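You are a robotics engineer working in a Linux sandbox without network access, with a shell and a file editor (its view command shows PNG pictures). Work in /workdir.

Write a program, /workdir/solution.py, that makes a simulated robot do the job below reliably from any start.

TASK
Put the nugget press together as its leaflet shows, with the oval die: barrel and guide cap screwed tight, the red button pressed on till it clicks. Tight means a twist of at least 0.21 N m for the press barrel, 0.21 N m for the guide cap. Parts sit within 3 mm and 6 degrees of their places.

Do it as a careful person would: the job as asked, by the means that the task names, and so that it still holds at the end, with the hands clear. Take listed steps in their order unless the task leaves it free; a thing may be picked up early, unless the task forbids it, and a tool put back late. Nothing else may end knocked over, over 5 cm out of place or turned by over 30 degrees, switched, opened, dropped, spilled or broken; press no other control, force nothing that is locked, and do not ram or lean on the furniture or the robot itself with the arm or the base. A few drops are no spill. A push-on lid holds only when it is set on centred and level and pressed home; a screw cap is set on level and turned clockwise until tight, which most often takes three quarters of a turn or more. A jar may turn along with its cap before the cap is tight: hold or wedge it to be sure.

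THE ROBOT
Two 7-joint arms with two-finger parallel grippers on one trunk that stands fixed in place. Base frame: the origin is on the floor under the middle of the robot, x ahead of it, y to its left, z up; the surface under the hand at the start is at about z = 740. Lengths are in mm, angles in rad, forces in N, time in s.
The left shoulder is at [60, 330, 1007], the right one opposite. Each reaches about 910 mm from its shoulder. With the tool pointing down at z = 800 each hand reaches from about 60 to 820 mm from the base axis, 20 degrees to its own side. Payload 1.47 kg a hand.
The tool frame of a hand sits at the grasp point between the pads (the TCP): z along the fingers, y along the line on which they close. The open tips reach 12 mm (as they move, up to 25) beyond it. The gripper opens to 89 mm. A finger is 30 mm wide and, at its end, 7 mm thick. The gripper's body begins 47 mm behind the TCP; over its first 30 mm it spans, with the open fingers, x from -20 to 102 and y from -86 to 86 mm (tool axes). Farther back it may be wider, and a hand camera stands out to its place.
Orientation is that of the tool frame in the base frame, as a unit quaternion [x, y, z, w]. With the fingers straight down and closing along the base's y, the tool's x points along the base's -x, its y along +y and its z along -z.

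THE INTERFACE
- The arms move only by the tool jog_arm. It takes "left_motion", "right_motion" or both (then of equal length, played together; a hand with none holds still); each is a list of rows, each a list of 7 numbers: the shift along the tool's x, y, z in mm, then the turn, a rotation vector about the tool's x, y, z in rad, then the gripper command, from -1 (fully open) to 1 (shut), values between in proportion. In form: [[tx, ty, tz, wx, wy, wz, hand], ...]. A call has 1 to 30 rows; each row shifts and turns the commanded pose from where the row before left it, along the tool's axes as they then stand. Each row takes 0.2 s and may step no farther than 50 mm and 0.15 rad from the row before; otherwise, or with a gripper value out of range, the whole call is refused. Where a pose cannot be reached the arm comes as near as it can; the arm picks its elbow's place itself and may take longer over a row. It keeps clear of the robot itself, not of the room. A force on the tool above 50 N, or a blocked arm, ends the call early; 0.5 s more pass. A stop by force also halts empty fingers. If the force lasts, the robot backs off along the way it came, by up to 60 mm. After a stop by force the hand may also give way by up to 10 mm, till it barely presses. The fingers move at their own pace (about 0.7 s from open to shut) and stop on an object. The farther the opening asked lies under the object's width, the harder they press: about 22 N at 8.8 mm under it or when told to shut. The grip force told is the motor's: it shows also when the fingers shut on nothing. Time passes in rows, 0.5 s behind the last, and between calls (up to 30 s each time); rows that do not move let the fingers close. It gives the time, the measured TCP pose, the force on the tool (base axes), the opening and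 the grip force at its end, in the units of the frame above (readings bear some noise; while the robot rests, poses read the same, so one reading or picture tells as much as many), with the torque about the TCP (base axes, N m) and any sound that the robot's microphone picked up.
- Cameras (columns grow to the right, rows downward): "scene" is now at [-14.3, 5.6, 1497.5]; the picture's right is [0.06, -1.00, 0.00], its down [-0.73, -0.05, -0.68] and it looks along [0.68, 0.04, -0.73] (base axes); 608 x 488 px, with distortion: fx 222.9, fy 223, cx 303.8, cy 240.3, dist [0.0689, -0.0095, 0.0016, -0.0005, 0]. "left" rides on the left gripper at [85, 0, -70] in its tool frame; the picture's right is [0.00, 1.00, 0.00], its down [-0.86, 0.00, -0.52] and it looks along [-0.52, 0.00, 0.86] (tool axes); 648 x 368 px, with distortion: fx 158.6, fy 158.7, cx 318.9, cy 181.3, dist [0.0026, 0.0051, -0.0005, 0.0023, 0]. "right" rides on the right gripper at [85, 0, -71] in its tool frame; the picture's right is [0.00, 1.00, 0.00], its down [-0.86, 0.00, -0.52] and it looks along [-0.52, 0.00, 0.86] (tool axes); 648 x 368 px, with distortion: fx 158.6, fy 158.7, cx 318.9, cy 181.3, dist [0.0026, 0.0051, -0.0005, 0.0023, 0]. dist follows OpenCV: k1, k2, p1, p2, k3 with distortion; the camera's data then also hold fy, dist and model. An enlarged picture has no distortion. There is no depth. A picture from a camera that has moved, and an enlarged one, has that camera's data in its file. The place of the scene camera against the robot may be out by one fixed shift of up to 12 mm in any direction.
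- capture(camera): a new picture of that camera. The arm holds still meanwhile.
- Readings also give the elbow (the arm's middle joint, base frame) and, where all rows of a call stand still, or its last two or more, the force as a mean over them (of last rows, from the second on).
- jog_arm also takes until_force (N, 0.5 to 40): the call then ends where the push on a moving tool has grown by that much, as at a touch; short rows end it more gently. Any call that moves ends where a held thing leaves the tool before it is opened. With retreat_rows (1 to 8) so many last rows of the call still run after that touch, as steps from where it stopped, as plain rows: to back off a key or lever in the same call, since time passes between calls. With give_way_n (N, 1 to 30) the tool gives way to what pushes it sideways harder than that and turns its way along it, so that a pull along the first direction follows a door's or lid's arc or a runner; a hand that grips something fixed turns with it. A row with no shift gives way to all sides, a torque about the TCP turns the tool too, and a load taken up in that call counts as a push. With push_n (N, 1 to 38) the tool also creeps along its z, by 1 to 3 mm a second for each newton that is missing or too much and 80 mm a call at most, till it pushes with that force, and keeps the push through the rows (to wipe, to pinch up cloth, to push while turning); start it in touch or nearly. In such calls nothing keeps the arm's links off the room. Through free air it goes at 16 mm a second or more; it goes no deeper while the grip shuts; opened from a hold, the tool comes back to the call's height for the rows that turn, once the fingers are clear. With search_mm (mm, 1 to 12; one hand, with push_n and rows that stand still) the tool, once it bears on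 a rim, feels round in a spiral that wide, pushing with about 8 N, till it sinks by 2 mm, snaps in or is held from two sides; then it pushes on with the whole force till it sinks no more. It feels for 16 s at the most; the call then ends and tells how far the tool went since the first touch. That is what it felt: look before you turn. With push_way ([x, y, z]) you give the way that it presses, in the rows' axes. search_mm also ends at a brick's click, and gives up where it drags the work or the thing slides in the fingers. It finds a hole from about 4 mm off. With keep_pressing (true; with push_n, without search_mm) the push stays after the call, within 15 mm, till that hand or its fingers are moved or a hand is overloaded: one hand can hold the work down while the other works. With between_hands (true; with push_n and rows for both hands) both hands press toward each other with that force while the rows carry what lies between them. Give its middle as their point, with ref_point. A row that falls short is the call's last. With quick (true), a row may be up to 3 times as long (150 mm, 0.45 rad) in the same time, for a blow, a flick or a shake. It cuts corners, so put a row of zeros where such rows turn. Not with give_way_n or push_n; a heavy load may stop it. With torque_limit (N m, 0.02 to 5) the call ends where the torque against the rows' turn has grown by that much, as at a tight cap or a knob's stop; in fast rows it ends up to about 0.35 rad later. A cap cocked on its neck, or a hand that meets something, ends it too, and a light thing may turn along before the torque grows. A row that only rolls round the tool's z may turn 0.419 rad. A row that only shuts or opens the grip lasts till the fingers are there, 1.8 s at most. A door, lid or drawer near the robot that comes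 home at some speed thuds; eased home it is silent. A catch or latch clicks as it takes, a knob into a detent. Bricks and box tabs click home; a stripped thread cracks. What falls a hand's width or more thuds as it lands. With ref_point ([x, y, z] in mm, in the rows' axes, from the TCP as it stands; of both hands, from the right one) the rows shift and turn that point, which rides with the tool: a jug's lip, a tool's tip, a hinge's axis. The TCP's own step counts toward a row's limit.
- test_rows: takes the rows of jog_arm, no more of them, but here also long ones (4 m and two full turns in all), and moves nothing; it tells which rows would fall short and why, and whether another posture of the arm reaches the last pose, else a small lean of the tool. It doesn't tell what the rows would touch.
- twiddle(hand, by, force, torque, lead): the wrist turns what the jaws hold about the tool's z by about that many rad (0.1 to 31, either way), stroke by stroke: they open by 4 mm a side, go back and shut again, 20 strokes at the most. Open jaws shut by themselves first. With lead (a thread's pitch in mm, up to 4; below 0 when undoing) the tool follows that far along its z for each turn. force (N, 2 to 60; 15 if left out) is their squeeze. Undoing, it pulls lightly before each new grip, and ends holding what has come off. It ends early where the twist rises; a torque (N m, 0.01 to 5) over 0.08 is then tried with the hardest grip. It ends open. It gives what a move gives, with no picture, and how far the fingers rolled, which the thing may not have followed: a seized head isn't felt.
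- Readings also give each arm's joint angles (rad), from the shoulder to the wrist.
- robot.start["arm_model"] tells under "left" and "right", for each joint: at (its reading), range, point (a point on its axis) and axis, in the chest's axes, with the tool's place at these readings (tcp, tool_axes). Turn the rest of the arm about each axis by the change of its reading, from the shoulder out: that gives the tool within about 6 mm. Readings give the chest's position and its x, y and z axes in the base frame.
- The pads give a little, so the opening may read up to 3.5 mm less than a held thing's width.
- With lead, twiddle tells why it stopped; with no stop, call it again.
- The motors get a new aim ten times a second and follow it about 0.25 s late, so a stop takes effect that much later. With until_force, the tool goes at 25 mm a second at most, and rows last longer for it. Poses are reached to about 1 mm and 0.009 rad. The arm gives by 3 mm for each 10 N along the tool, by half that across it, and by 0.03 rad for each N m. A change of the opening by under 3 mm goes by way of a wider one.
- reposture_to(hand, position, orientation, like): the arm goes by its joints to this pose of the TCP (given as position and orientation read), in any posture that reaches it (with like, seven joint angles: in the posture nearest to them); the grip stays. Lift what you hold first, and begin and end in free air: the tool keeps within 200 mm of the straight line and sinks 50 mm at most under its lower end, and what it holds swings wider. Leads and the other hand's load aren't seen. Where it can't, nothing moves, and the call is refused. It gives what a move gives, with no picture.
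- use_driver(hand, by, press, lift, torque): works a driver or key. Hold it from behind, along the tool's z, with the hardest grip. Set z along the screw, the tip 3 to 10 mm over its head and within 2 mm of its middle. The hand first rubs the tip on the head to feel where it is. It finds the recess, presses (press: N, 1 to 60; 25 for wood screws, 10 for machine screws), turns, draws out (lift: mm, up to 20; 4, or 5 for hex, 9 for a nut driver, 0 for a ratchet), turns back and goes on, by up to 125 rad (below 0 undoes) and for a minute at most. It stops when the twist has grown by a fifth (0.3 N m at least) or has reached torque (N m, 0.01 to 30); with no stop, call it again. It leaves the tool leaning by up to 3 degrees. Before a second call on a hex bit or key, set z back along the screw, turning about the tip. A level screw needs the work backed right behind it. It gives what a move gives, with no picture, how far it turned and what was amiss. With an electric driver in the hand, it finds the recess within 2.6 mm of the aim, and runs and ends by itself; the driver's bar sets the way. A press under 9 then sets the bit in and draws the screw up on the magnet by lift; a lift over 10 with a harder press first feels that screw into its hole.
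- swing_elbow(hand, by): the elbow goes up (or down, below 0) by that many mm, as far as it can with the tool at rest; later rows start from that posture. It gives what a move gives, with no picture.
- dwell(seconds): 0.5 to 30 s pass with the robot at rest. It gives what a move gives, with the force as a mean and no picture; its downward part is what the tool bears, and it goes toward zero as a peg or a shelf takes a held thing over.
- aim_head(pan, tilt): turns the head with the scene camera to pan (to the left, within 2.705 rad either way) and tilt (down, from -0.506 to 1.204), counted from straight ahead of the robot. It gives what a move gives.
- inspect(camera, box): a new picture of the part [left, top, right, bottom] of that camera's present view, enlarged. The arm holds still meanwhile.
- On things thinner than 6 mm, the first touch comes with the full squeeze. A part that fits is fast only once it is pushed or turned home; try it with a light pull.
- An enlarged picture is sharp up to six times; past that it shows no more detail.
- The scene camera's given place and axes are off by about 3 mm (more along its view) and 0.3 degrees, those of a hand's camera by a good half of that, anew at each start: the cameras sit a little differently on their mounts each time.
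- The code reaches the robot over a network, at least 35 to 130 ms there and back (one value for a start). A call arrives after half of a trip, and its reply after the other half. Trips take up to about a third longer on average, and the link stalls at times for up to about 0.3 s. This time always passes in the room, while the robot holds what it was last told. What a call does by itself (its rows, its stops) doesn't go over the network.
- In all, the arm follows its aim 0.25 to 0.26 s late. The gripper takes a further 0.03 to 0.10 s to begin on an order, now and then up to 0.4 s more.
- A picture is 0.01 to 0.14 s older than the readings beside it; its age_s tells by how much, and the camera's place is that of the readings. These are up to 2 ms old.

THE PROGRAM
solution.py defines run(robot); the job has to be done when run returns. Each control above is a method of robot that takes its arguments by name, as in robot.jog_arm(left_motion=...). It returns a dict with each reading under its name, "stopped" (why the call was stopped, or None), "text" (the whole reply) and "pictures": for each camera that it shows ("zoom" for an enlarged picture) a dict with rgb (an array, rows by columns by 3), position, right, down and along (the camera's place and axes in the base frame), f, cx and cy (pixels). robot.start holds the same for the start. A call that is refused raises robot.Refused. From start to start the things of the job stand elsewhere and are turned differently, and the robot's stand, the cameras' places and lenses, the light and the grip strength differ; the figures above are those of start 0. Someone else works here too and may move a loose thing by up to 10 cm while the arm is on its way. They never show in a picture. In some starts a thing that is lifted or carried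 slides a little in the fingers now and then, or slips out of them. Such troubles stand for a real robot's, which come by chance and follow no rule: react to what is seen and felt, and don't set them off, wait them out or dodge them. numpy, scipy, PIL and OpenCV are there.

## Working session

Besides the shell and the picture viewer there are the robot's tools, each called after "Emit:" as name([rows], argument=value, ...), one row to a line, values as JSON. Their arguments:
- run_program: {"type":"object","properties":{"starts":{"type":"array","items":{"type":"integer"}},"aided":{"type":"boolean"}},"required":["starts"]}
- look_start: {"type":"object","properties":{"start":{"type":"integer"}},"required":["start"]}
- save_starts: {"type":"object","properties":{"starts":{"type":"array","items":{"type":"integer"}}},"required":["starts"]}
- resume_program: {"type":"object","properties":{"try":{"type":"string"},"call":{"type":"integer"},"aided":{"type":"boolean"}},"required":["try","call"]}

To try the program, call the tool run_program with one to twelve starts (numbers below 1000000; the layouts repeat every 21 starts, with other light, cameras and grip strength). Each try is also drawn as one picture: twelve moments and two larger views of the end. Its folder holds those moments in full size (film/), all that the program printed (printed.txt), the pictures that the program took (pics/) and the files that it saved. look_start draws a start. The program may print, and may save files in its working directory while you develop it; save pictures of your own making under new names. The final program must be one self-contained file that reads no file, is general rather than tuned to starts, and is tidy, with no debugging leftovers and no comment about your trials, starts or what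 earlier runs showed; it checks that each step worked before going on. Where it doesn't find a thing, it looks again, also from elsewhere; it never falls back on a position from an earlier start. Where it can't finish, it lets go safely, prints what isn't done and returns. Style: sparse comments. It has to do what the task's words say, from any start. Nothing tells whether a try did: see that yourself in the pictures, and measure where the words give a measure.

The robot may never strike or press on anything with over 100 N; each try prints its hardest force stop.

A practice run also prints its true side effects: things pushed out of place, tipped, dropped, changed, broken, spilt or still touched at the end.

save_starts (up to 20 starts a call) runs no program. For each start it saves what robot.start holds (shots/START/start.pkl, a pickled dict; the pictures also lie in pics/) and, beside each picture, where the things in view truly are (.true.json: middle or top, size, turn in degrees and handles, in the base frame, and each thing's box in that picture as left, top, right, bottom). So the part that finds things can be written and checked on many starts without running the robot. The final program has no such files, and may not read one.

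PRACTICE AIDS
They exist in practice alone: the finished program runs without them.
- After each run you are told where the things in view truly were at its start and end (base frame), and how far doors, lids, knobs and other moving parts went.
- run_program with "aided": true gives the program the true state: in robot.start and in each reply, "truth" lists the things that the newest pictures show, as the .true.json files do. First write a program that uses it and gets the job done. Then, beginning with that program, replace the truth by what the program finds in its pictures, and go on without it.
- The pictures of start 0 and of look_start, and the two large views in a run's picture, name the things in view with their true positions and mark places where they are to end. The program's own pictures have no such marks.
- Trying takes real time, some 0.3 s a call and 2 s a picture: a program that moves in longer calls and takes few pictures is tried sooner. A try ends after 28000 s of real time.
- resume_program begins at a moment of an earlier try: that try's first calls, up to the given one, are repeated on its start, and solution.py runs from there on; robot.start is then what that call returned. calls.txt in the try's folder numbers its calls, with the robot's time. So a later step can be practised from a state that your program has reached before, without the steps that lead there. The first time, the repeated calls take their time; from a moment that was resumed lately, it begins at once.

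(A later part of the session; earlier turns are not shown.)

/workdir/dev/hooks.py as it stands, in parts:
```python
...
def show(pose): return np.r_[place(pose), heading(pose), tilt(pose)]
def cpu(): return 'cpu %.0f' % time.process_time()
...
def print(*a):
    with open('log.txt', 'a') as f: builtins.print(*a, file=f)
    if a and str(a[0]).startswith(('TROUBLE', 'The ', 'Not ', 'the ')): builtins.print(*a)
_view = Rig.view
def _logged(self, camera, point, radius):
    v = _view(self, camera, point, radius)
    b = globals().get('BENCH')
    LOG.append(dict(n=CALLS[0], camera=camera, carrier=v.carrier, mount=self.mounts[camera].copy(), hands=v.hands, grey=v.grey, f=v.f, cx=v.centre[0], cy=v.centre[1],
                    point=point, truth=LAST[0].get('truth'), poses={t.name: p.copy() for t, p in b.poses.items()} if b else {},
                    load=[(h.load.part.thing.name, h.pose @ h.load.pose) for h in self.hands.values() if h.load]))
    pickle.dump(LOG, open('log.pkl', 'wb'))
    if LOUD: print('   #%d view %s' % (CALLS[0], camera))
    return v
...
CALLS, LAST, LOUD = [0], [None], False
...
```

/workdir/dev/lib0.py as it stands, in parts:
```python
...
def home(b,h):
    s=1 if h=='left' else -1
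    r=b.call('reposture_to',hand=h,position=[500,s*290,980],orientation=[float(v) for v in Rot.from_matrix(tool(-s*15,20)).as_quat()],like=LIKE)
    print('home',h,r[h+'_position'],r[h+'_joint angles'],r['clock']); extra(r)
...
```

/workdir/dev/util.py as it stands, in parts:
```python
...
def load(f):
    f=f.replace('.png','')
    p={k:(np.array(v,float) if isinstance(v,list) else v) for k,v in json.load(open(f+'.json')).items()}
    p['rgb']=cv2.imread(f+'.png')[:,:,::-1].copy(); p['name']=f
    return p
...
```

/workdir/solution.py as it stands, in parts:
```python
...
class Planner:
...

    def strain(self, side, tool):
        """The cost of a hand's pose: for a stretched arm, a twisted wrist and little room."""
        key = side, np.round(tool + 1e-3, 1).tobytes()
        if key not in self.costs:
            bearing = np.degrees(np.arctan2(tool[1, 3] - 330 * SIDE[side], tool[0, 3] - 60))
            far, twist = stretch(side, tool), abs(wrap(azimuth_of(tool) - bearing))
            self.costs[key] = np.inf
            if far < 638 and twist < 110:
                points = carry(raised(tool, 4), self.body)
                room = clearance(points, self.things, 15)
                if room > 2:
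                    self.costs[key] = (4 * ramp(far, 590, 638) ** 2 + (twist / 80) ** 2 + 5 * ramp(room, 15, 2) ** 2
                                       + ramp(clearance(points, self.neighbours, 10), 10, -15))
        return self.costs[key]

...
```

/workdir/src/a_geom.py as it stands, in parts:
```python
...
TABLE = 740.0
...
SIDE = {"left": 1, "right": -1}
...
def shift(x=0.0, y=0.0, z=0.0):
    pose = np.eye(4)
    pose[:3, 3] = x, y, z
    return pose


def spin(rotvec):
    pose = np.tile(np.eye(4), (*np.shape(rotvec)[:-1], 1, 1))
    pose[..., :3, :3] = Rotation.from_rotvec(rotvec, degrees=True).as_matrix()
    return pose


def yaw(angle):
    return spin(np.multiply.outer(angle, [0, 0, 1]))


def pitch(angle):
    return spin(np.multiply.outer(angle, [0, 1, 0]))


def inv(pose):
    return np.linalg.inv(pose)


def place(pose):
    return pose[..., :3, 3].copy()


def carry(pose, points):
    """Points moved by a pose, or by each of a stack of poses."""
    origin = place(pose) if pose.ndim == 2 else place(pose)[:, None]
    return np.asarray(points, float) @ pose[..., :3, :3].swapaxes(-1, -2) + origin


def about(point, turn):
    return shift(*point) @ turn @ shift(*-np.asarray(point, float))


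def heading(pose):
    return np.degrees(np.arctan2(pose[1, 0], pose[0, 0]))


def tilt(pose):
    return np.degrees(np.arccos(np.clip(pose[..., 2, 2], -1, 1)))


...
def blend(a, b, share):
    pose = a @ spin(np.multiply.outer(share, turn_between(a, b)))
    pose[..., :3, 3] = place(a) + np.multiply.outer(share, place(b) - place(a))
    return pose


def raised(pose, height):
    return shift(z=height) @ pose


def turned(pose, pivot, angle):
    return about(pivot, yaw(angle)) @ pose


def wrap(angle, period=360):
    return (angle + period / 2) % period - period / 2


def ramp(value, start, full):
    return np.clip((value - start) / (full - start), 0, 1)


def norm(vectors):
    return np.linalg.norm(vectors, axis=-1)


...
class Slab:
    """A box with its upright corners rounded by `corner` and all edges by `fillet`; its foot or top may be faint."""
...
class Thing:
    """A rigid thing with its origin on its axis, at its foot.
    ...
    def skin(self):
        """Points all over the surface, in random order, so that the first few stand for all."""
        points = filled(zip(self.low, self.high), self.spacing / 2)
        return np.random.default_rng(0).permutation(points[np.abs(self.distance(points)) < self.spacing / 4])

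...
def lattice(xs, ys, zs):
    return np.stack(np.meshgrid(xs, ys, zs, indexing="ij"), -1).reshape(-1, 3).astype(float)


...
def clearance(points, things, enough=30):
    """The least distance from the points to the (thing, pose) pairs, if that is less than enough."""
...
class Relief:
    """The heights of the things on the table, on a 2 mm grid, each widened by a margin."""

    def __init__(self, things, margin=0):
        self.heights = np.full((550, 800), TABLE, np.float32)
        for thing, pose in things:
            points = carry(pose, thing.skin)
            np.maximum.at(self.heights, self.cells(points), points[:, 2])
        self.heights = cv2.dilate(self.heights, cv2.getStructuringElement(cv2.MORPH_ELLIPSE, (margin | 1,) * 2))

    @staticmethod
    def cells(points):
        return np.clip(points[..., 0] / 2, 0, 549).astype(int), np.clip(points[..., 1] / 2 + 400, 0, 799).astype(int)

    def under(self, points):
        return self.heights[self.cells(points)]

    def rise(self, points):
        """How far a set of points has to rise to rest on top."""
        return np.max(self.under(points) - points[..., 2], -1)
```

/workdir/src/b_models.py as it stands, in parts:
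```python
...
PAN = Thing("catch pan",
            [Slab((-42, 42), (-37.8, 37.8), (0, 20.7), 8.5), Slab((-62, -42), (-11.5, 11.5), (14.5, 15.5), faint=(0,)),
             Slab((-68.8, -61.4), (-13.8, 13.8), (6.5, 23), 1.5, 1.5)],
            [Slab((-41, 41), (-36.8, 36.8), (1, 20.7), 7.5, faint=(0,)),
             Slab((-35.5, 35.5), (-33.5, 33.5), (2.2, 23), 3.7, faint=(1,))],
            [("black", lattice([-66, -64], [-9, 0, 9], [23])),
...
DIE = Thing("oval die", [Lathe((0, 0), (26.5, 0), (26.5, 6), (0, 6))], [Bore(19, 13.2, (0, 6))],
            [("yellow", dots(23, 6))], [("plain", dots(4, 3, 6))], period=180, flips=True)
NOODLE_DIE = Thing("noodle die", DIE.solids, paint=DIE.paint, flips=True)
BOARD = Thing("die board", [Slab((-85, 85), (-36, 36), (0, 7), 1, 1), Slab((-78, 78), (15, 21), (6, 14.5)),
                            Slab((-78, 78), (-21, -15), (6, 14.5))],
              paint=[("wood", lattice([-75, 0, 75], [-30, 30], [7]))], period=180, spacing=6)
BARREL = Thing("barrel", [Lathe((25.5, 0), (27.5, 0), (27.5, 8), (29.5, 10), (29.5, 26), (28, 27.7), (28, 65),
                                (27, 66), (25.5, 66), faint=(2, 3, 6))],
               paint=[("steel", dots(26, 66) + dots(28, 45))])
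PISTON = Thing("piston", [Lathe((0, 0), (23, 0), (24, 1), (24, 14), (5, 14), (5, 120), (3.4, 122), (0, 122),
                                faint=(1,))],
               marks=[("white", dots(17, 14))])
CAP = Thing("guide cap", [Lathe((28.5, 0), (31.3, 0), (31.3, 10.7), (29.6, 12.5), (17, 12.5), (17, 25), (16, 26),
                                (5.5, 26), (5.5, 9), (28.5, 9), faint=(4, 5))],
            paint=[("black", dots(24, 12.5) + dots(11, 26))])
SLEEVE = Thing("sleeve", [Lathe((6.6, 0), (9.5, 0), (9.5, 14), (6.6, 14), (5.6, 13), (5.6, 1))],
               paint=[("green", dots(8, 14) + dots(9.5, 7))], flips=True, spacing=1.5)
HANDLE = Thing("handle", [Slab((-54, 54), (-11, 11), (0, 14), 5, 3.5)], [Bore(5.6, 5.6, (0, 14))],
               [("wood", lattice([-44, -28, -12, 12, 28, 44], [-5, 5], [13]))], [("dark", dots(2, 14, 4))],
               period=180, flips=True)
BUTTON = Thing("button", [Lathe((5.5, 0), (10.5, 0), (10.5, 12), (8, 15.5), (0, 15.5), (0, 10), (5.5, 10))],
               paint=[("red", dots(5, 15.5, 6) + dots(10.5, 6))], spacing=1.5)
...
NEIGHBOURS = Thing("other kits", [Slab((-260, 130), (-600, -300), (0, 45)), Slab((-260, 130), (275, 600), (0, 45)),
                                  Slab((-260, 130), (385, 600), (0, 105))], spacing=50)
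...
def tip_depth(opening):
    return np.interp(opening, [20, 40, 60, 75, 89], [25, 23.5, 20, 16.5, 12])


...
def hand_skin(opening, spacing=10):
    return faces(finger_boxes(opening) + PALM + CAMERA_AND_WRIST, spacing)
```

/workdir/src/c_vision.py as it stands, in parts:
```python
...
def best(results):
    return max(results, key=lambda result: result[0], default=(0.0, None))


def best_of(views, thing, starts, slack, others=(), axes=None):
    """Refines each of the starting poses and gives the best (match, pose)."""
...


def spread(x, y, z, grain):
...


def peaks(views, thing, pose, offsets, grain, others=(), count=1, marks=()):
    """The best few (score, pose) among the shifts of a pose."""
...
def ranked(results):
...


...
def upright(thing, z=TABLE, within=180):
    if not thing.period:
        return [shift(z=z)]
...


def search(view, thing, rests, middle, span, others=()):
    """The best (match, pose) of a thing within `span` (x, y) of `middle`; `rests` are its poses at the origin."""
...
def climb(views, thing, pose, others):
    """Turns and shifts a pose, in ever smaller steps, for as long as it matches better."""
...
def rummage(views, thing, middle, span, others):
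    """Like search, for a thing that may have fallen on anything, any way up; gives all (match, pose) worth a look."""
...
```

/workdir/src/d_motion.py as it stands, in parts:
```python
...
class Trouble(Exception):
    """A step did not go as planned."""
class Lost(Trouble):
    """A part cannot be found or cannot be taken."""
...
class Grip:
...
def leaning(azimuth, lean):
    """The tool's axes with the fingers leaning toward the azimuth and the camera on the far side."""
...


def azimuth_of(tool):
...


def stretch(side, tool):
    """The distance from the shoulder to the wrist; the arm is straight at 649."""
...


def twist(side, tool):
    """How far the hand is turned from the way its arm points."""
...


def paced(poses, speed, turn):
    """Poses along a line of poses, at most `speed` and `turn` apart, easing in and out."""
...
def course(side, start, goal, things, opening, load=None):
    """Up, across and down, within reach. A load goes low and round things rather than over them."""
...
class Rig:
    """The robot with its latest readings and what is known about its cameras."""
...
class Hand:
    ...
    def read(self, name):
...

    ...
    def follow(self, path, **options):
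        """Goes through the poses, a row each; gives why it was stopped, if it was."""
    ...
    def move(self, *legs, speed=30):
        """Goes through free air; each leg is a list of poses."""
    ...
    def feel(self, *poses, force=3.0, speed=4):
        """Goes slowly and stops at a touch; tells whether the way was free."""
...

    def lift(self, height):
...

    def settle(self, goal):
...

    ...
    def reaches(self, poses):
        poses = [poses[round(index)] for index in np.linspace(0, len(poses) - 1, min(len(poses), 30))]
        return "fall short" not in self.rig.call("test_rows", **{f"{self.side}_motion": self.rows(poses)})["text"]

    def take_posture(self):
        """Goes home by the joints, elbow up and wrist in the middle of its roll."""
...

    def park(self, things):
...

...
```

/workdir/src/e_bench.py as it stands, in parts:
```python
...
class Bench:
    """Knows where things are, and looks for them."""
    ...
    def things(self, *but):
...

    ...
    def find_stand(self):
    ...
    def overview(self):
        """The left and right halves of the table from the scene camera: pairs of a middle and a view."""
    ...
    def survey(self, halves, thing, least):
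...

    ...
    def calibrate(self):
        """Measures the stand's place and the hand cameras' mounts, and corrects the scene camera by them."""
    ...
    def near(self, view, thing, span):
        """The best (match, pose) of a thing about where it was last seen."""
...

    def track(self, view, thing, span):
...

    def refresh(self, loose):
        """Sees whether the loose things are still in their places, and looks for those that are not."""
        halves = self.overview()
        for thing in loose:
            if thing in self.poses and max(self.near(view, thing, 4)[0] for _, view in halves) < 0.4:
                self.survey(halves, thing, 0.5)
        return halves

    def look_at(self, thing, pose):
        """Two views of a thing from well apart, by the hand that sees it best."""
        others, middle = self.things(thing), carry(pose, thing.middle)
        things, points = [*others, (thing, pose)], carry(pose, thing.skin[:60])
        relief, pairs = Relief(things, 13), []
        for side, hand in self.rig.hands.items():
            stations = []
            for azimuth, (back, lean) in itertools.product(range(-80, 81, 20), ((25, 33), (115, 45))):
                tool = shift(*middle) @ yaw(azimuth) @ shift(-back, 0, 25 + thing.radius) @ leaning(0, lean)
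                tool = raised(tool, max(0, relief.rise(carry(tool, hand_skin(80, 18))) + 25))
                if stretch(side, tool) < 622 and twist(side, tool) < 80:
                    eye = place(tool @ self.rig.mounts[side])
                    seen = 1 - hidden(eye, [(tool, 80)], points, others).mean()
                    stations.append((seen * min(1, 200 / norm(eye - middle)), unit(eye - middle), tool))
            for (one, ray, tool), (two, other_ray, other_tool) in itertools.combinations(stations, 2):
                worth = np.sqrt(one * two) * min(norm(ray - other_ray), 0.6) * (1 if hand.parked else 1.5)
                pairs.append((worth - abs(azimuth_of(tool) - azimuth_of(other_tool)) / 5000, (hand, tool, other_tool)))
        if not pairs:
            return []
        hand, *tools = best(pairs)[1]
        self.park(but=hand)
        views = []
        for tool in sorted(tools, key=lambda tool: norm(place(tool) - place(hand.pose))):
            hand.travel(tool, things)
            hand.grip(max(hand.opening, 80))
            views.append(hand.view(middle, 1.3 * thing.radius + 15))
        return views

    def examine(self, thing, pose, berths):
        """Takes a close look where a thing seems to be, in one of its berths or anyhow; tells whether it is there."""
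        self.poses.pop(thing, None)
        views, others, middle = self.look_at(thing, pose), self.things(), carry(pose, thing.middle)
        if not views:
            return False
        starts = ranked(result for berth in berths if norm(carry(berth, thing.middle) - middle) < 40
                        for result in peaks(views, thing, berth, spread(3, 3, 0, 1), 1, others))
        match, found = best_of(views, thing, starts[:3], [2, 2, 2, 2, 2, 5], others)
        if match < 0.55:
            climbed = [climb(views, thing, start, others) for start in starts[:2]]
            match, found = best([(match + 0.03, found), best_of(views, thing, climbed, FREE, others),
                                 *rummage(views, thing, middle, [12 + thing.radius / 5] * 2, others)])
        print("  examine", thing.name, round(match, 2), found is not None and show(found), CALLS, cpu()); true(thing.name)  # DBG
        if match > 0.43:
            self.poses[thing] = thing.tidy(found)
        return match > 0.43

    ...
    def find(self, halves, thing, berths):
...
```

```bash
cd /workdir; cat > src/f_plan.py <<'E'


# ---------------------------------------------------------------- planning

@dataclass(eq=False)
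class Part:
    """Heights are those of the part's foot above the table."""
    thing: Thing
    seat: np.ndarray  # its final pose in the stand's frame
    mouth: float      # where it meets what it goes on or into
    stop: float       # where lowering it ends
    width: float      # between the pads
    bites: list       # the pads' lowest corner, ahead of the part's axis and above its foot, and the hand's lean
    holds: list       # other places to take it by: a frame with y between the pads, and the width there
    side: float = 0   # its tilt when it lies on its side, if it can
    screwed: bool = False

    def grips(self):
        """The grips by which it can be put on the press."""
        azimuths = {PAN: [0], HANDLE: [0, 180]}.get(self.thing, range(0, 360, 10))
        tip = shift(15, 0, -tip_depth(self.width))
        return [Grip(self.thing, yaw(azimuth) @ shift(x, 0, z) @ leaning(0, lean) @ tip, self.width, 0.5 * rank)
                for azimuth in azimuths for rank, (x, z, lean) in enumerate(self.bites)]

    def handholds(self, pose):
        """The grips from above by which it can be moved, however it lies."""
        azimuths = [0, 180] if self.thing in (PAN, HANDLE) else np.arange(0, 360, 20)
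        grips = []
        for (frame, width), x, depth in itertools.product(self.holds, (0, -9, 9), (8, 4)):
            tools = yaw(azimuths)[:, None] @ frame @ leaning(0, np.arange(0, 360, 10))
            for tool in tools.reshape(-1, 4, 4) @ shift(x, 0, depth - tip_depth(width)):
                _, roll, down = (pose @ tool)[2, :3]
                if abs(roll) < 0.45 and down < -0.25:
                    grips.append(Grip(self.thing, tool, width, 1 + 6 * abs(roll) + abs(x) / 15 + 3 / depth))
        return grips


def across(z, width):
    return shift(z=z), width


def endways(length):
    return shift(z=length / 2) @ spin([90, 0, 0]), length


def bites(z, *leans):
    return [(-2, z, lean) for lean in leans]


PARTS = [
    Part(PAN, shift(0.5, 0, 14), 14, 14, 28, [(-73, 3.5, 30), (-74, 3.5, 22), (-69, 3.5, 42), (-62, 3.5, 58)],
         [across(12, 75), (shift(-65, 0, 14), 28)]),
    Part(DIE, shift(z=50) @ yaw(90), 64, 63, 52.5, bites(1, 25, 32), [across(4.5, 52.5)]),
    Part(BARREL, shift(z=56), 64, 62, 55.5, bites(33, 30, 38), [across(42, 55.5), across(20, 58), endways(66)], 90, True),
    Part(PISTON, shift(z=56), 122, 56, 9.5, bites(80, 30, 38), [across(45, 9.5), across(70, 9.5), across(7, 48)], 100),
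    Part(CAP, shift(z=113), 178, 119, 62.5, bites(1.5, 35, 42), [across(6, 62.5), across(20, 33.5), endways(26)], 0, True),
    Part(SLEEVE, shift(z=139), 178, 139, 19, bites(1.5, 35, 28, 42), [across(7, 19), endways(14)], 90),
    Part(HANDLE, shift(z=153) @ yaw(90), 178, 153, 22, bites(1.5, 35, 42, 49, 56),
         [across(7, 22), (shift(30, 0, 7), 22), endways(14)]),
    Part(BUTTON, shift(z=168), 178, 168, 21, bites(3, 35, 28, 42), [across(7, 21), endways(15.5)], 90)]
PITCH, STROKE = 3.0, 70.0
LANE = Thing("lane", [Slab((-190, -75), (-45, 45), (0, 20))], spacing=8)


def hover(pose, grip):
    """How far a hand has to rise from a grip to be clear above the thing."""
    fingers = carry(pose @ grip.pose, hand_skin(grip.opening))
    return carry(pose, grip.thing.skin[:500])[:, 2].max() - fingers[:, 2].min() + 25


def cheapest(options):
    return [option[1:] for option in sorted(options, key=lambda option: option[0]) if option[0] < np.inf]


class Planner:
    """Weighs the ways to take a part and to bring it somewhere. An option is a side, a grip and the part's route."""

    def __init__(self, part, bench):
        self.part, self.stand, self.things, self.costs = part, bench.stand, bench.things(part.thing), {}

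    @staticmethod
    def posture(side, tool):
        far, turn = stretch(side, tool), twist(side, tool)
        return 4 * ramp(far, 590, 638) ** 2 + (turn / 80) ** 2 if far < 638 and turn < 110 else np.inf

    def strain(self, side, tool, grip):
        """The cost of a hand's pose: for a stretched arm, a twisted wrist and little room."""
        cost, key = self.posture(side, tool), (grip.width, np.round(tool + 1e-3, 1).tobytes())
        if cost < np.inf and key not in self.costs:
            points = carry(raised(tool, 4), hand_skin(grip.opening))
            rooms = np.array([clearance(points, [thing], 15) for thing in self.things])
            crowding = 5 * np.sum(ramp(rooms, 15, 2) ** 2) + ramp(clearance(points, [(NEIGHBOURS, self.stand)]), 10, -15)
            self.costs[key] = crowding if rooms.min() > 2 else np.inf
        return cost + self.costs.get(key, 0)

    def pick(self, side, pose, grip):
        tool, top, cost = pose @ grip.pose, hover(pose, grip), 0
        for height in (0, top / 2, top, top + 40, top + 80):
            cost = max(cost, self.strain(side if height <= top else None, raised(tool, height), grip))
            points = carry(raised(tool, height), hand_skin(grip.opening))
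            if cost == np.inf or clearance(points, [(grip.thing, pose)]) < 1.5:
                return np.inf
        return cost + grip.cost

    @staticmethod
    def within_reach(pose, grips):
        for grip, side in itertools.product(grips, SIDE):
            tool = pose @ grip.pose
            if Planner.posture(side, tool) < np.inf and carry(tool, hand_skin(grip.width, 200))[:, 2].min() > TABLE - 0.5:
                yield side, grip

    def deliveries(self, pose, grips, routes):
        """The options for taking the part along one of the routes, the best first."""
        options = []
        for side, grip in self.within_reach(pose, grips):
            cost = self.pick(side, pose, grip)
            for route in routes if cost < np.inf else ():
                turn = abs(azimuth_of(route[0] @ grip.pose) - azimuth_of(pose @ grip.pose))
                strain = max(self.strain(side, step @ grip.pose, grip) for step in route)
                options.append((cost + strain + turn / 180, side, grip, route))
        print("  options", sum(o[0] < np.inf for o in options), sorted(round(float(o[0]), 1) for o in options)[:3], cpu())  # DBG
        return cheapest(options)

    def releases(self, grip):
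        """The best few (cost, pose at the origin) in which to let the part go: best where it ends upright."""
        thing, leans = grip.thing, np.arange(-44.0, 87, 2)
        tools = leaning(0, leans)
        poses = tools @ inv(grip.pose)
        tilts = np.minimum(tilt(poses), 180 - tilt(poses)) if thing.flips else tilt(poses)
        basin = np.degrees(np.arctan2(thing.high[1], thing.middle[2])) * (1.0 if thing is CAP else 0.55)
        feet = carry(poses, thing.skin[:1500])[..., 2].min(1)
        lowest = np.minimum(feet, carry(tools, hand_skin(grip.width, 200))[..., 2].min(1) - 1)
        costs = np.select([tilts < basin, abs(tilts - self.part.side) < 10, tilts > 170],
                          [tilts / basin * 2 + (tilts / basin) ** 2 * 4, 12 + abs(tilts - self.part.side) / 5, 24], np.inf)
        costs += np.where(feet - lowest < 12, (feet - lowest) / 2.5, np.inf) + 3 * ramp(abs(leans - 25), 30, 65) ** 2
        found = []
        while len(found) < 3 and costs.min() < np.inf:
            index = costs.argmin()
            middle = carry(poses[index], thing.middle)
            found.append((costs[index], shift(-middle[0], -middle[1], TABLE - lowest[index]) @ poses[index]))
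            costs[abs(leans - leans[index]) < 9] = np.inf
        return found

    def spots(self, pose, others):
        """A dozen free places on the table, each with a cost."""
        free = Relief(others, 3).heights < TABLE + 1
        points = carry(self.stand, lattice(np.arange(-180, 21, 10), np.arange(-220, 221, 10), [0]))
        rooms = 2 * cv2.distanceTransform(free.astype(np.uint8), cv2.DIST_L2, 5)[Relief.cells(points)]
        ways, spots = norm(points[:, :2] - place(pose)[:2]) / 120, []
        for index in np.argsort(ways + 6 * ramp(rooms - self.part.thing.high[1], 50, 0)):
            if len(spots) < 12 and all(norm(points[index, :2] - spot) > 40 for _, spot in spots):
                spots.append((ways[index], points[index, :2]))
        return spots

    def landings(self, side, grip, spots, others, bound=np.inf):
        """(cost, side, grip, route) for setting the part down, turned so that it is easy to take again."""
        options, thing = [], grip.thing
        for (cost, rest), (way, spot), azimuth in itertools.product(self.releases(grip), spots, range(-90, 91, 30)):
            there = shift(*spot) @ yaw(azimuth) @ rest
            total = cost + way + self.posture(side, there @ grip.pose)
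            if thing in (PAN, HANDLE) or abs(tilt(there) - self.part.side) < 10 < self.part.side:
                total += abs(wrap(heading(there @ pitch(-tilt(there))), thing.period or 180)) / 25
            if total < bound:
                room = clearance(carry(there, thing.skin[:300]), others, 40)
                total += 5 * ramp(room, 40, 8) ** 2 + self.strain(None, there @ grip.pose, grip) if room > 8 else np.inf
                options.append((total, side, grip, [raised(there, 20), there]))
                bound = min(bound, total + 1.5)
        return options

    def removals(self, pose, keep_clear):
        """The options for moving the part to a free place, and for standing it up if it has fallen."""
        others, options, hopes = [*self.things, *keep_clear], [], []
        for side, grip in self.within_reach(pose, self.part.grips() + self.part.handholds(pose)):
            release = min((cost for cost, _ in self.releases(grip)), default=np.inf)
            hopes.append((grip.cost + self.posture(side, pose @ grip.pose) + release, side, grip))
        spots, tried = self.spots(pose, others), 0
        for side, grip in cheapest(hopes):
            cost = self.pick(side, pose, grip)
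            if cost < np.inf:
                found = sorted(self.landings(side, grip, spots, others), key=lambda option: option[0])[:2]
                options += [(cost + total, *rest) for total, *rest in found]
                tried += 1
            if tried >= 15 and len(cheapest(options)) >= 24:
                break
        print("  removals", len(hopes), tried, sorted(round(float(o[0]), 1) for o in options)[:5], cpu())  # DBG
        return cheapest(options)
E
python - <<'E'
s=open('/workdir/src/f_plan.py').read()
old=s[s.index('    def strain(self'):s.index('    @staticmethod\n    def within_reach')]
new='''    def crowding(self, tool, grip):
        """The cost of having little room for the open hand."""
        key = grip.width, np.round(tool + 1e-3, 1).tobytes()
        if key not in self.costs:
            points = carry(raised(tool, 4), hand_skin(grip.opening))
            rooms = np.array([clearance(points, [thing], 15) for thing in self.things])
            cost = 5 * np.sum(ramp(rooms, 15, 2) ** 2) + ramp(clearance(points, [(NEIGHBOURS, self.stand)]), 10, -15)
            self.costs[key] = cost if rooms.min() > 2 else np.inf
        return self.costs[key]

    def strain(self, side, tools, grip):
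        cost = max(self.posture(side, tool) for tool in tools)
        return cost + max(self.crowding(tool, grip) for tool in tools) if cost < np.inf else cost

    def pick(self, side, pose, grip):
        """The cost of coming down on the part and taking it."""
        top = hover(pose, grip)
        tools = [raised(pose @ grip.pose, height) for height in (0, top / 2, top, top + 40, top + 80)]
        cost = grip.cost + self.strain(side, tools[:3], grip)
        if cost == np.inf or any(self.crowding(tool, grip) == np.inf for tool in tools[3:]):
            return np.inf
        points = np.vstack([carry(tool, hand_skin(grip.opening)) for tool in tools[:2]])
        return cost if clearance(points, [(grip.thing, pose)]) > 1.5 else np.inf

'''
s=s.replace(old,new)
s=s.replace('''    def posture(side, tool):
''','''    def posture(side, tool):
        """The cost of a stretched arm and a twisted wrist."""
''')
s=s.replace('''strain = max(self.strain(side, step @ grip.pose, grip) for step in route)''','''strain = self.strain(side, [step @ grip.pose for step in route], grip)''')
s=s.replace('''self.strain(None, there @ grip.pose, grip)''','''self.crowding(there @ grip.pose, grip)''')
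open('/workdir/src/f_plan.py','w').write(s)
E
cat > src/g_job.py <<'E'


# ---------------------------------------------------------------- the job

class Job:
    def __init__(self, robot):
        self.rig = Rig(robot)
        self.bench = Bench(self.rig)
        self.done, self.fast = [], set()

    def berths(self, part):
        """The poses in which a part may be on the press, its seat first."""
        seat = self.bench.stand @ part.seat
        if part.thing is PAN:
            return [seat @ shift(-back) @ yaw(turn) for back in range(0, 90, 6) for turn in (0, -5, 5)]
        return [raised(seat, height) @ yaw(turn) for height in np.arange(0, part.mouth + 2 - part.seat[2, 3], 3)
                for turn in np.arange(0, part.thing.period or 1, 10 if part.thing is DIE else 6)]

    def entered(self, part, pose):
        return tilt(pose) < 12 and any(norm(place(pose) - place(berth)) < 8 for berth in self.berths(part))

    def placed(self, part, share):
        """Whether a part is in its place, within a share of 3 mm and 6 degrees, and fast if it has to be."""
        if part.thing not in self.bench.poses or (part.screwed or part.thing is BUTTON) and part not in self.fast:
            return False
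        off = inv(self.bench.stand @ part.seat) @ self.bench.poses[part.thing]
        turn = abs(wrap(heading(off), part.thing.period)) if part.thing.period else 0
        return norm(place(off)) < 3 * share and max(tilt(off), turn) < 6 * share

    def routes(self, part):
        """The ways onto the press: the part's poses, from the first in free air on."""
        seat, pose = self.bench.stand @ part.seat, self.bench.poses[part.thing]
        if part.thing is PAN:
            return [[seat @ shift(x, 0, z) for x, z in ((-100, 6), (-35, 6), (-25, 2), (0, 0))]]
        turns = range(0, 360, part.thing.period or 10)
        if self.entered(part, pose):
            turns = [heading(inv(seat) @ pose)]
            turns = np.round(np.divide(turns, 180)) * 180 if part.thing.period else turns
        ends = [raised(seat @ yaw(turn), part.stop - part.seat[2, 3]) for turn in turns]
        return [[raised(end, part.mouth + 16 - part.stop), end] + [end @ yaw(-STROKE)] * part.screwed for end in ends]

    def choose(self, options):
        """The first of the options that the arm can carry out, with the hand for its side."""
        self.bench.park()
        for side, grip, route in options[:8] + options[8:120:4]:
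            hand, pose, others = self.rig.hands[side], self.bench.poses[grip.thing], self.bench.things(grip.thing)
            start, tools = pose @ grip.pose, [step @ grip.pose for step in route]
            above = raised(start, hover(pose, grip))
            if hand.reaches([above, start, above, *tools]):
                way = course(side, start, tools[0], others, round(grip.width), grip)
                if hand.reaches([above, *way[::len(way) // 20 + 1], *tools]):
                    print("  plan", grip.thing.name, side, grip.width, "az/lean", [(round(azimuth_of(t)), round(lean_of(t))) for t in (start, tools[0])], show(route[-1]), "top", round(max(t[2, 3] for t in way) - start[2, 3]), cpu())  # DBG
                    return hand, grip, route
            print("  no reach", side, [(round(azimuth_of(t)), round(lean_of(t))) for t in (start, tools[0])], LAST[0]["text"][:160])  # DBG
        return None

    def grasp(self, hand, grip, loose):
        """Takes hold of a thing; one that lies loose is looked at twice on the way down."""
        thing, bench = grip.thing, self.bench
        height = hover(bench.poses[thing], grip)
        hand.grip(grip.opening)
        hand.travel(raised(bench.poses[thing] @ grip.pose, height), bench.things())
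        for level, span, next_level in ((height, 10, 5), (5, 4, 0)):
            if loose:
                bench.track(hand.view(carry(bench.poses[thing], thing.middle), thing.radius + 3 * span), thing, span)
            tool = bench.poses[thing] @ grip.pose
            hand.settle(raised(tool, level))
            if not hand.feel(raised(tool, next_level), speed=5 if next_level else 2):
                hand.lift(1)
                if hand.pose[2, 3] > tool[2, 3] + 5:
                    del bench.poses[thing]
                    raise Trouble(f"the fingers met something on their way to the {thing.name}")
            elif not next_level:
                hand.settle(tool)
        print("  at grip", place(hand.pose) - place(tool), hand.read("contact_force"))  # DBG
        hand.grip(0)
        print("  width", hand.width, hand.read("grip_force"), hand.read("contact_force"))  # DBG
        held = inv(hand.pose) @ bench.poses.pop(thing)
        if abs(hand.width - grip.width) > 4:
            raise Trouble(f"the fingers missed the {thing.name}")
        held[1, 3] = inv(grip.pose)[1, 3]
        hand.load = replace(grip, pose=inv(held))

    def weigh_up(self, hand):
        """Looks how the part lies in the fingers, in which it may have slid and turned."""
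        thing, others = hand.load.thing, self.bench.things()
        view = hand.view(carry(hand.held, thing.middle), thing.radius + 15)
        axes, slack = yaw(azimuth_of(hand.pose)), [1.5, 0.4, 1.0, 0.3, 1.5, 2]
        match, pose = best_of([view], thing, [hand.held], slack, others, axes)
        print("  held", round(match, 2), show(pose), "was", show(hand.held)); true(thing.name)  # DBG
        if match < 0.65:
            pad, offsets = carry(hand.pose, [0, 0, 15]), carry(axes, spread(14, 0, 10, 1) - [0, 0, 4])
            slid = ranked(result for angle in range(-21, 22, 3) for result in peaks(
                [view], thing, about(pad, spin(axes[:3, 1] * angle)) @ hand.held, offsets, 1, others, 2))
            match, pose = best([(match + 0.06, pose), best_of([view], thing, slid[:6], slack, others, axes)])
            print("  slid?", round(match, 2), show(pose))  # DBG
        if match < 0.33:
            raise Trouble(f"the {thing.name} has shifted in the fingers")
        hand.load.pose = inv(pose) @ hand.pose

    def release(self, hand, opening=None):
        grip, pose = hand.load, hand.held
        self.bench.poses[grip.thing], hand.load = pose, None
        hand.grip(opening or grip.opening)
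        hand.lift(hover(pose, grip))

    def set_down(self, hand, route):
        thing = hand.load.thing
        hand.travel(route[0] @ hand.load.pose, self.bench.things())
        if hand.feel(raised(route[1], 5) @ hand.load.pose, speed=3):
            hand.feel(raised(route[1], -4) @ hand.load.pose, speed=1.5, force=2)
        print("  set down", show(hand.held), hand.read("contact_force"))  # DBG
        self.release(hand)
        self.bench.examine(thing, self.bench.poses[thing], [route[1]])

    def move_aside(self, part):
        """Moves a part to a free place, standing it up as far as it can; tells whether there was a way."""
        lane = [] if self.done or part.thing is PAN else [(LANE, self.bench.stand)]
        plan = self.choose(Planner(part, self.bench).removals(self.bench.poses[part.thing], lane))
        if plan:
            hand, grip, route = plan
            self.grasp(hand, grip, loose=True)
            hand.lift(12)
            self.set_down(hand, route)
        return bool(plan)

    def free_hands(self):
        """Puts down whatever a hand still holds after a mishap."""
        for hand in self.rig.hands.values():
            if hand.load and hand.width > 3:
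                hand.load = replace(hand.load, width=round(hand.width))
                part = next(part for part in PARTS if part.thing is hand.load.thing)
                if not self.entered(part, hand.held):
                    planner, others = Planner(part, self.bench), self.bench.things()
                    options = cheapest(planner.landings(hand.side, hand.load, planner.spots(hand.held, others), others))
                    for *_, route in options[:10]:
                        if hand.reaches([step @ hand.load.pose for step in route]):
                            self.set_down(hand, route)
                            break
                    else:
                        hand.feel(raised(hand.pose, TABLE - hand.pose[2, 3]))
            if hand.load or hand.opening == 0:
                hand.load = None
                hand.grip(min(hand.width + 22, 89))
                hand.lift(30)

    def lower(self, hand, pose):
        """Lowers the part until it bears; tells whether it got about as far as the pose."""
        goal = pose @ hand.load.pose
        if hand.pose[2, 3] > goal[2, 3] + 8:
            hand.feel(raised(goal, 5), speed=3)
        for _ in range(3):
            if hand.push < 4:
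                hand.feel(raised(goal, -4), speed=1.5)
            print("  lowered", show(hand.held), hand.read("contact_force"))  # DBG
            if hand.pose[2, 3] < goal[2, 3] + 3.5:
                break
        return hand.pose[2, 3] < goal[2, 3] + 7

    def slide_in(self, hand, route):
        tools = [step @ hand.load.pose for step in route]
        hand.feel(*tools[1:3], speed=4)
        hand.feel(raised(tools[3], 2), speed=2)
        print("  slid", show(hand.held), hand.read("contact_force"))  # DBG
        if norm(place(hand.pose)[:2] - place(tools[3])[:2]) > 6:
            return False
        return self.lower(hand, route[3])

    def stroke(self, hand, begin, angle, pace, limit):
        """One clockwise stroke along the thread; gives the angle turned and whether the torque stopped it."""
        before, axis = azimuth_of(hand.pose), place(self.bench.stand)
        arc = [raised(turned(begin, axis, -a), -PITCH * a / 360) for a in np.linspace(0, angle, 8)[1:]]
        why = hand.follow(paced([hand.pose, *arc], 3, pace), torque_limit=limit)
        print("  twist", round(before - azimuth_of(hand.pose)), why and why[:16], hand.read("contact_force"), hand.read("wrist_torque") * 100, hand.width)  # DBG
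        return before - azimuth_of(hand.pose), "torque" in (why or "") or abs(hand.read("wrist_torque")[2]) > 0.3

    def regrip(self, hand, begin):
        load, hand.load = hand.load, None
        hand.grip(load.opening)
        hand.move([begin])
        hand.settle(begin)
        hand.grip(0)
        hand.load = load

    def screw(self, hand, part, start):
        """Turns the part stroke by stroke until it is tight."""
        top, travel = start @ hand.load.pose, start[2, 3] - TABLE - part.seat[2, 3]
        begin, total = raised(top, -0.7), 0.0
        for _ in range(18):
            angle, tight = self.stroke(hand, begin, STROKE, 5 if PITCH * total / 360 < travel - 1 else 2.8, 0.3)
            total += angle
            begin = raised(top, -min(PITCH * total / 360, travel))
            self.regrip(hand, begin)
            if tight:
                angle, tight = self.stroke(hand, begin, 22, 0.85, 0.45)
                total += angle
                if tight:
                    print("  tight after", round(total))  # DBG
                    self.fast.add(part)
                    return
                self.regrip(hand, begin)

    def unscrew(self, hand, part):
        """Undoes a part that has got tight before it was home."""
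        begin = turned(hand.pose, place(self.bench.stand), -STROKE)
        for _ in range(11):
            self.regrip(hand, begin)
            self.stroke(hand, begin, -STROKE, 5, 1.0)
            begin = raised(begin, PITCH * STROKE / 360)
        self.fast.discard(part)

    def install(self, part):
        """Puts a part on the press, or puts it right there; tells whether there was a way."""
        thing, pose = part.thing, self.bench.poses[part.thing]
        plan = self.choose(Planner(part, self.bench).deliveries(pose, part.grips(), self.routes(part)))
        if not plan:
            return False
        hand, grip, route = plan
        entered = self.entered(part, pose)
        self.grasp(hand, grip, loose=not entered)
        if entered and part.screwed and part in self.fast:
            self.unscrew(hand, part)
            entered = False
        elif entered and thing is not PAN:
            route[1] = raised(route[1], min(0, pose[2, 3] - route[1][2, 3]))
        elif not entered:
            hand.lift(12)
        for miss in ((0, 0), (0, 0), (1.5, 0), (-1.5, 0), (0, 1.5), (0, -1.5)):
            steps = [shift(*miss) @ step for step in route]
            if entered and thing is PAN:
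                hand.feel(raised(hand.pose, 2), steps[0] @ hand.load.pose, force=8)
            if not entered or thing is PAN:
                hand.travel(steps[0] @ hand.load.pose, self.bench.things())
                self.weigh_up(hand)
                hand.settle(steps[0] @ hand.load.pose)
            if self.slide_in(hand, steps) if thing is PAN else self.lower(hand, steps[1]):
                break
            entered = thing is PAN
            if not entered:
                hand.feel(steps[0] @ hand.load.pose, force=8)
        else:
            raise Trouble(f"the {thing.name} does not go on")
        if part.screwed:
            self.screw(hand, part, route[1])
        if thing is BUTTON:
            hand.feel(raised(hand.pose, -10), force=6, speed=1)
            self.fast.add(part)
        self.release(hand, part.width + 10 if thing is DIE else None)
        return True

    def true_up(self, die):
        """Presses on the die with two fingertips, and so seats it in the ring and turns it into line."""
        pose, seat = self.bench.poses[DIE], self.bench.stand @ die.seat
        pose = shift(*place(pose)) @ yaw(heading(pose))
        turn = np.clip(wrap(heading(seat) - heading(pose), 180), -40, 40)
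        goal = shift(*place(seat)[:2], pose[2, 3]) @ yaw(heading(pose) + turn)
        tips = replace(die, width=6, bites=[(-10, 8, 25)]).grips()
        plan = self.choose(Planner(die, self.bench).deliveries(pose, tips, [[goal]]))
        if not plan:
            return False
        hand, grip, _ = plan
        hand.grip(grip.opening)
        hand.travel(raised(pose @ grip.pose, 25), self.bench.things())
        hand.settle(raised(pose @ grip.pose, 25))
        hand.feel(raised(pose @ grip.pose, -22), force=3, speed=2)
        print("  rub", show(hand.pose), hand.read("contact_force"))  # DBG
        hand.feel(*(step @ inv(pose) @ hand.pose for step in blend(pose, goal, np.linspace(0.2, 1, 5))), force=8, speed=1)
        hand.lift(30)
        return True

    def in_lane(self, pan):
        """The parts that stand in the way of sliding the pan in."""
        steps = self.routes(pan)[0]
        body = np.vstack([PAN.skin[:500], carry(pan.grips()[0].pose, hand_skin(50))])
        swept = carry(blend(steps[0], steps[-1], np.linspace(0, 1, 12) ** 2), body).reshape(-1, 3)
        return [part for part in PARTS[1:] if part not in self.done and part.thing in self.bench.poses
                and clearance(swept, [(part.thing, self.bench.poses[part.thing])]) < 2.5]

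    def beside(self, part):
        """The loose parts close to a part, the closest first."""
        points = carry(self.bench.poses[part.thing], part.thing.skin[:300])
        gaps = {other: clearance(points, [(other.thing, self.bench.poses[other.thing])], 70) for other in PARTS
                if other is not part and other not in self.done and other.thing in self.bench.poses}
        return [other for other in sorted(gaps, key=gaps.get) if gaps[other] < 70]

    def check(self, part):
        berths = self.berths(part)
        self.bench.examine(part.thing, berths[0], berths)

    def advance(self, part):
        """Does the next thing that brings a part nearer to its seat."""
        thing, bench = part.thing, self.bench
        self.free_hands()
        if not (thing in bench.poses and self.entered(part, bench.poses[thing])):
            halves = bench.refresh([NOODLE_DIE, *(other.thing for other in PARTS if other not in self.done)], thing)
            if thing not in bench.poses:
                bench.find(halves, thing, self.berths(part))
                if self.placed(part, 0.7):
                    return
        for other in self.in_lane(part)[:1] if thing is PAN else ():
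            if self.move_aside(other) or any(self.move_aside(next_to) for next_to in self.beside(other)):
                return
        if thing is DIE and self.entered(part, bench.poses[thing]) and self.true_up(part) or self.install(part):
            self.check(part)
        elif not any(self.move_aside(other) for other in [part, *self.beside(part)]):
            del bench.poses[thing]
            raise Lost(f"no hand can take the {thing.name}")

    def complete(self, part):
        tries = 0
        while not self.placed(part, 0.72 if tries < 3 else 1):
            if tries >= 16:
                raise Trouble(f"the {part.thing.name} could not be put in its place")
            tries += 1
            print(part.thing.name, CALLS, cpu(), self.rig.readings["clock"])  # DBG
            try:
                self.advance(part)
            except Trouble as trouble:
                print("TROUBLE", CALLS, [(h.side, show(h.pose), h.width) for h in self.rig.hands.values() if not h.parked])  # DBG
                print(f"Trying again: {trouble}.")
                tries += 5 * isinstance(trouble, Lost)

    def prepare(self):
        for hand in self.rig.hands.values():
            hand.take_posture()
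        self.bench.find_stand()
        halves = self.bench.overview()
        for thing in (DIE, NOODLE_DIE, BOARD, BARREL, PISTON, CAP, PAN, SLEEVE, HANDLE, BUTTON):
            self.bench.survey(halves, thing, 0.4)
        self.bench.calibrate()

    def work(self):
        self.prepare()
        for part in PARTS:
            self.complete(part)
            self.done.append(part)
        for part in PARTS:
            if part.thing in (PAN, HANDLE):
                self.check(part)
                self.complete(part)


def run(robot):
    job = Job(robot)
    for step in (job.work, job.free_hands, job.bench.park):
        try:
            step()
        except Trouble as trouble:
            print(f"Stopped: {trouble}.")
    missing = [part.thing.name for part in PARTS if not job.placed(part, 1)]
    print(f"Not in place: {', '.join(missing)}." if missing else "The press is put together.")
E
python - <<'E'
s=open('/workdir/src/e_bench.py').read()
old=s[s.index('    def refresh'):s.index('    def look_at')]
new='''    def refresh(self, loose, wanted):
        """Sees whether the loose things are still in their places; the wanted one is left for a closer search."""
        halves = self.overview()
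        for thing in loose:
            if thing in self.poses and max(self.near(view, thing, 4)[0] for _, view in halves) > 0.4:
                continue
            if thing in self.poses or thing is not wanted:
                self.survey(halves, thing, 0.5)
        return halves

'''
s=s.replace(old,new)
old=s[s.index('        starts = ranked(result for berth'):s.index('        print("  examine"')]
new='''        berths = [berth for berth in berths if norm(carry(berth, thing.middle) - middle) < 45]
        match, found = best_of(views, thing, berths[:1], [2, 2, 2, 2, 2, 5], others)
        if match < 0.62:
            starts = ranked(result for berth in berths
                            for result in peaks(views, thing, berth, spread(3, 3, 1, 1), 1, others))
            starts = starts[:3] + [climb(views, thing, start, others) for start in starts[:2]]
            match, found = best([(match + 0.02, found), best_of(views, thing, starts, [2, 2, 2, 2, 2, 5], others)])
        if match < 0.55:
            match, found = best([(match + 0.02, found),
                                 *rummage(views, thing, middle, [12 + thing.radius / 5] * 2, others)])
'''
s=s.replace(old,new)
open('/workdir/src/e_bench.py','w').write(s)
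s=open('/workdir/src/d_motion.py').read()
s=s.replace('''        poses = [poses[round(index)] for index in np.linspace(0, len(poses) - 1, min(len(poses), 30))]
''','')
open('/workdir/src/d_motion.py','w').write(s)
s=open('/workdir/dev/hooks.py').read()
s=s.replace("h.pose @ h.load.pose) for h","h.held) for h").replace("h.load.part.thing.name","h.load.thing.name")
s=s.replace("('TROUBLE', 'The ', 'Not ', 'the ')","('Trying', 'The ', 'Not ', 'Stopped')")
s+='''def lean_of(t): return np.degrees(np.arctan2(t[2, 0], -t[2, 2]))
'''
open('/workdir/dev/hooks.py','w').write(s)
s=open('/workdir/dev/S.py').read()
s+='''def lean_of(t): return np.degrees(np.arctan2(t[2, 0], -t[2, 2]))
def true(*a): pass
CALLS=[0]
'''
open('/workdir/dev/S.py','w').write(s)
E
grep -h "stopped in row\|twist" runs/017_start3/log.txt | tail -8; grep -h -i "torque" runs/017_start3/calls.txt | tail -3 | cut -c1-400; ./build.sh dev
```

```text
  twist 70 None [-1.8 -2.1 -0.3] [3. 1. 4.] 63.1
  twist 70 None [-1.2 -0.8 -0.6] [-7. -2.  0.] 62.7
  twist 71 None [ 3.5 -1.   0. ] [1. 5. 4.] 62.3
  twist 70 None [ 3.3  0.7 -0.4] [ 11. -14.   2.] 61.9
  twist 70 None [2.9 0.  0. ] [30.  0.  4.] 61.8
  twist 70 None [-0.8 -2.9  0.8] [-1. -2. 18.] 62.2
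  twist 11 stopped in row 6 [-1.8  0.   0.2] [ -3.   2. -23.] 62.9
  twist 11 stopped in row 1 [ 0.4 -0.1 -0.1] [-2. -4.  4.] 63.0
1726 solution.py
```

```bash
cd /workdir; grep -rhi "stopped in row" runs/0{09,10}*/printed.txt | grep -i -v "push" | sort | uniq -c | head -5 | cut -c1-300; head -c 600 runs/017_start3/calls.txt; grep -h "twist" runs/017_start*/log.txt | grep -B1 -A1 stopped | head -60
```

```text
      1    >> ['stopped in row 18 (left hand): the torque grew by the amount asked; the commanded pose is now the measured one']
      1    >> ['stopped in row 18 (right hand): the torque grew by the amount asked; the commanded pose is now the measured one']
      1    >> ['stopped in row 20 (right hand): the torque grew by the amount asked; the commanded pose is now the measured one']
      1    >> ['stopped in row 4 (left hand): the torque grew by the amount asked; the commanded pose is now the measured one']
      1    >> ['stopped in row 4 (right hand): the torque grew by the amount asked; the commanded pose is now the measured one']
1 3.0 s reposture_to
2 5.7 s reposture_to
3 6.8 s dwell
4 6.8 s inspect
5 18.9 s dwell
6 18.9 s inspect
7 20.1 s dwell
8 20.1 s inspect
9 54.5 s jog_arm
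10 55.6 s dwell
11 55.7 s inspect
12 62.2 s jog_arm
13 63.4 s dwell
14 63.4 s inspect
15 66.9 s jog_arm
16 68.0 s dwell
17 68.1 s inspect
18 74.6 s jog_arm
19 75.7 s dwell
20 75.8 s inspect
21 82.5 s jog_arm
22 83.6 s reposture_to
23 88.9 s jog_arm
24 90.0 s dwell
25 90.1 s inspect
26 96.1 s jog_arm
27 97.3 s dwell
28 97.3 s inspect
29 100.9 s jog_arm
30 102.0 s dwell
31 102.1 s inspect
32 108.2 s jog_arm
33 109.3 s dwell
34 109.3 s inspect
35  twist 69 None [-0.2  1.2 -5.6] [-11.   7.   3.] 54.8
  twist 26 stopped in row 1 [-0.7  0.5 -0.7] [ -6.  -2. -17.] 54.6
  twist 13 stopped in row 2 [ 0.3  0.3 -0.1] [ -3.  -7. -22.] 54.8
  twist 69 None [ 0.1 -1.2  2.8] [-3. -2.  2.] 62.9
--
  twist 69 None [-5.5  0.9  0.9] [ 1. 10. 18.] 63.3
  twist 10 stopped in row 6 [-0.4  0.2  0.5] [ -1.   1. -22.] 63.0
  twist 10 stopped in row 1 [0.5 0.4 0.1] [ 3.  2. -6.] 62.1
  twist 70 None [ 0.5 -1.9 -3.1] [ 3.  3. -2.] 54.8
--
  twist 70 None [-1.7 -1.8  0.4] [ 11. -19.   9.] 55.6
  twist 15 stopped in row 7 [0.2 3.1 0.7] [ 5. -2. -9.] 54.9
  twist 21 None [-0.7 -0.3 -0.2] [ 5.  1. 13.] 55.3
  twist 1 stopped in row 3 [ 0.5  0.5 -0.2] [ -1.   5. -18.] 55.0
  twist 1 stopped in row 4 [0.  0.1 0.1] [ 2. -2. -6.] 54.8
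  twist 70 None [-0.3 -3.5 -1. ] [4. 1. 2.] 63.2
--
  twist 69 None [1.9 5.1 0.3] [ 2. -3. 16.] 63.0
  twist 10 stopped in row 6 [-0.6 -0.1  0.4] [ -5.   1. -13.] 63.2
  twist 12 stopped in row 1 [-1.2  0.9  0.3] [ -6.   0. -18.] 61.8
  twist 70 None [-1.9 -1.5  2.6] [  8. -27.  -1.] 56.0
--
  twist 70 None [ 2.2 -3.4  0.9] [ 4.  4. 15.] 55.9
  twist 14 stopped in row 7 [-0.5  0.5  0.2] [  3.   4. -22.] 55.9
  twist 14 stopped in row 2 [ 1.4 -0.3 -0.1] [  2.  -4. -17.] 54.8
  twist 70 None [ 0.1 -1.6  2. ] [ 0.  4. -3.] 62.8
--
  twist 70 None [-0.8 -2.9  0.8] [-1. -2. 18.] 62.2
  twist 11 stopped in row 6 [-1.8  0.   0.2] [ -3.   2. -23.] 62.9
  twist 11 stopped in row 1 [ 0.4 -0.1 -0.1] [-2. -4.  4.] 63.0
  twist 70 None [-1.3  0.3  1.7] [5. 2. 1.] 55.4
--
  twist 70 None [-0.3 -2.1  0.2] [-2. -8. 16.] 55.4
  twist 13 stopped in row 7 [-0.8  1.4 -0.6] [ 2.  5. -8.] 54.9
  twist 18 stopped in row 2 [-0.3 -0.6  0.4] [2. 0. 0.] 54.9
  twist 70 None [-1.  -0.6  1. ] [ 13. -11.   4.] 63.3
--
  twist 70 None [ 5.4 -1.1  0. ] [-6.  6. 18.] 62.7
  twist 7 stopped in row 5 [ 0.2  0.4 -0.2] [ -7.   0. -29.] 62.6
  twist 14 stopped in row 2 [0.  0.5 2.5] [ -1.   3. -14.] 62.2
  twist 70 None [0.8 0.6 2.8] [ 10. -16.   0.] 54.8
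--
  twist 70 None [-1.   3.   0.4] [-4.  3.  5.] 55.6
  twist 16 stopped in row 8 [0.3 0.4 1.6] [ -7.   2. -12.] 55.1
  twist 11 stopped in row 1 [ 0.1 -2.1  0.8] [  2.  -9. -24.] 56.0
  twist 69 None [ 0.3 -1.6  1.9] [24.  0.  2.] 63.4
--
  twist 70 None [-0.6 -3.   2.1] [ 1. -1. 12.] 62.8
  twist 9 stopped in row 5 [-1.9  0.   0.1] [ -4.  -2. -24.] 62.7
  twist 13 stopped in row 1 [ 0.4  0.3 -0.6] [ 4. -5. -6.] 62.0
  twist 70 None [ 0.8 -1.4  1.6] [3. 3. 0.] 55.2
--
  twist 70 None [-1.1  2.9  0.1] [ 3. -4. 18.] 55.2
  twist 17 stopped in row 8 [0.  1.8 0.2] [ 13.  -5. -29.] 54.7
  twist 10 stopped in row 1 [-0.9  0.9  1.7] [18. -2. -1.] 55.5
  twist 70 None [ 4.2 -1.9  0.5] [0. 3. 4.] 62.9
--
  twist 69 None [-2.8  0.1 -0.2] [-1. 14. 10.] 62.8
  twist 12 stopped in row 6 [0.7 2.3 0.1] [ -3.   0. -25.] 63.3
  twist 11 stopped in row 1 [ 1.  -1.   1.4] [-1. -7.  6.] 62.0
```

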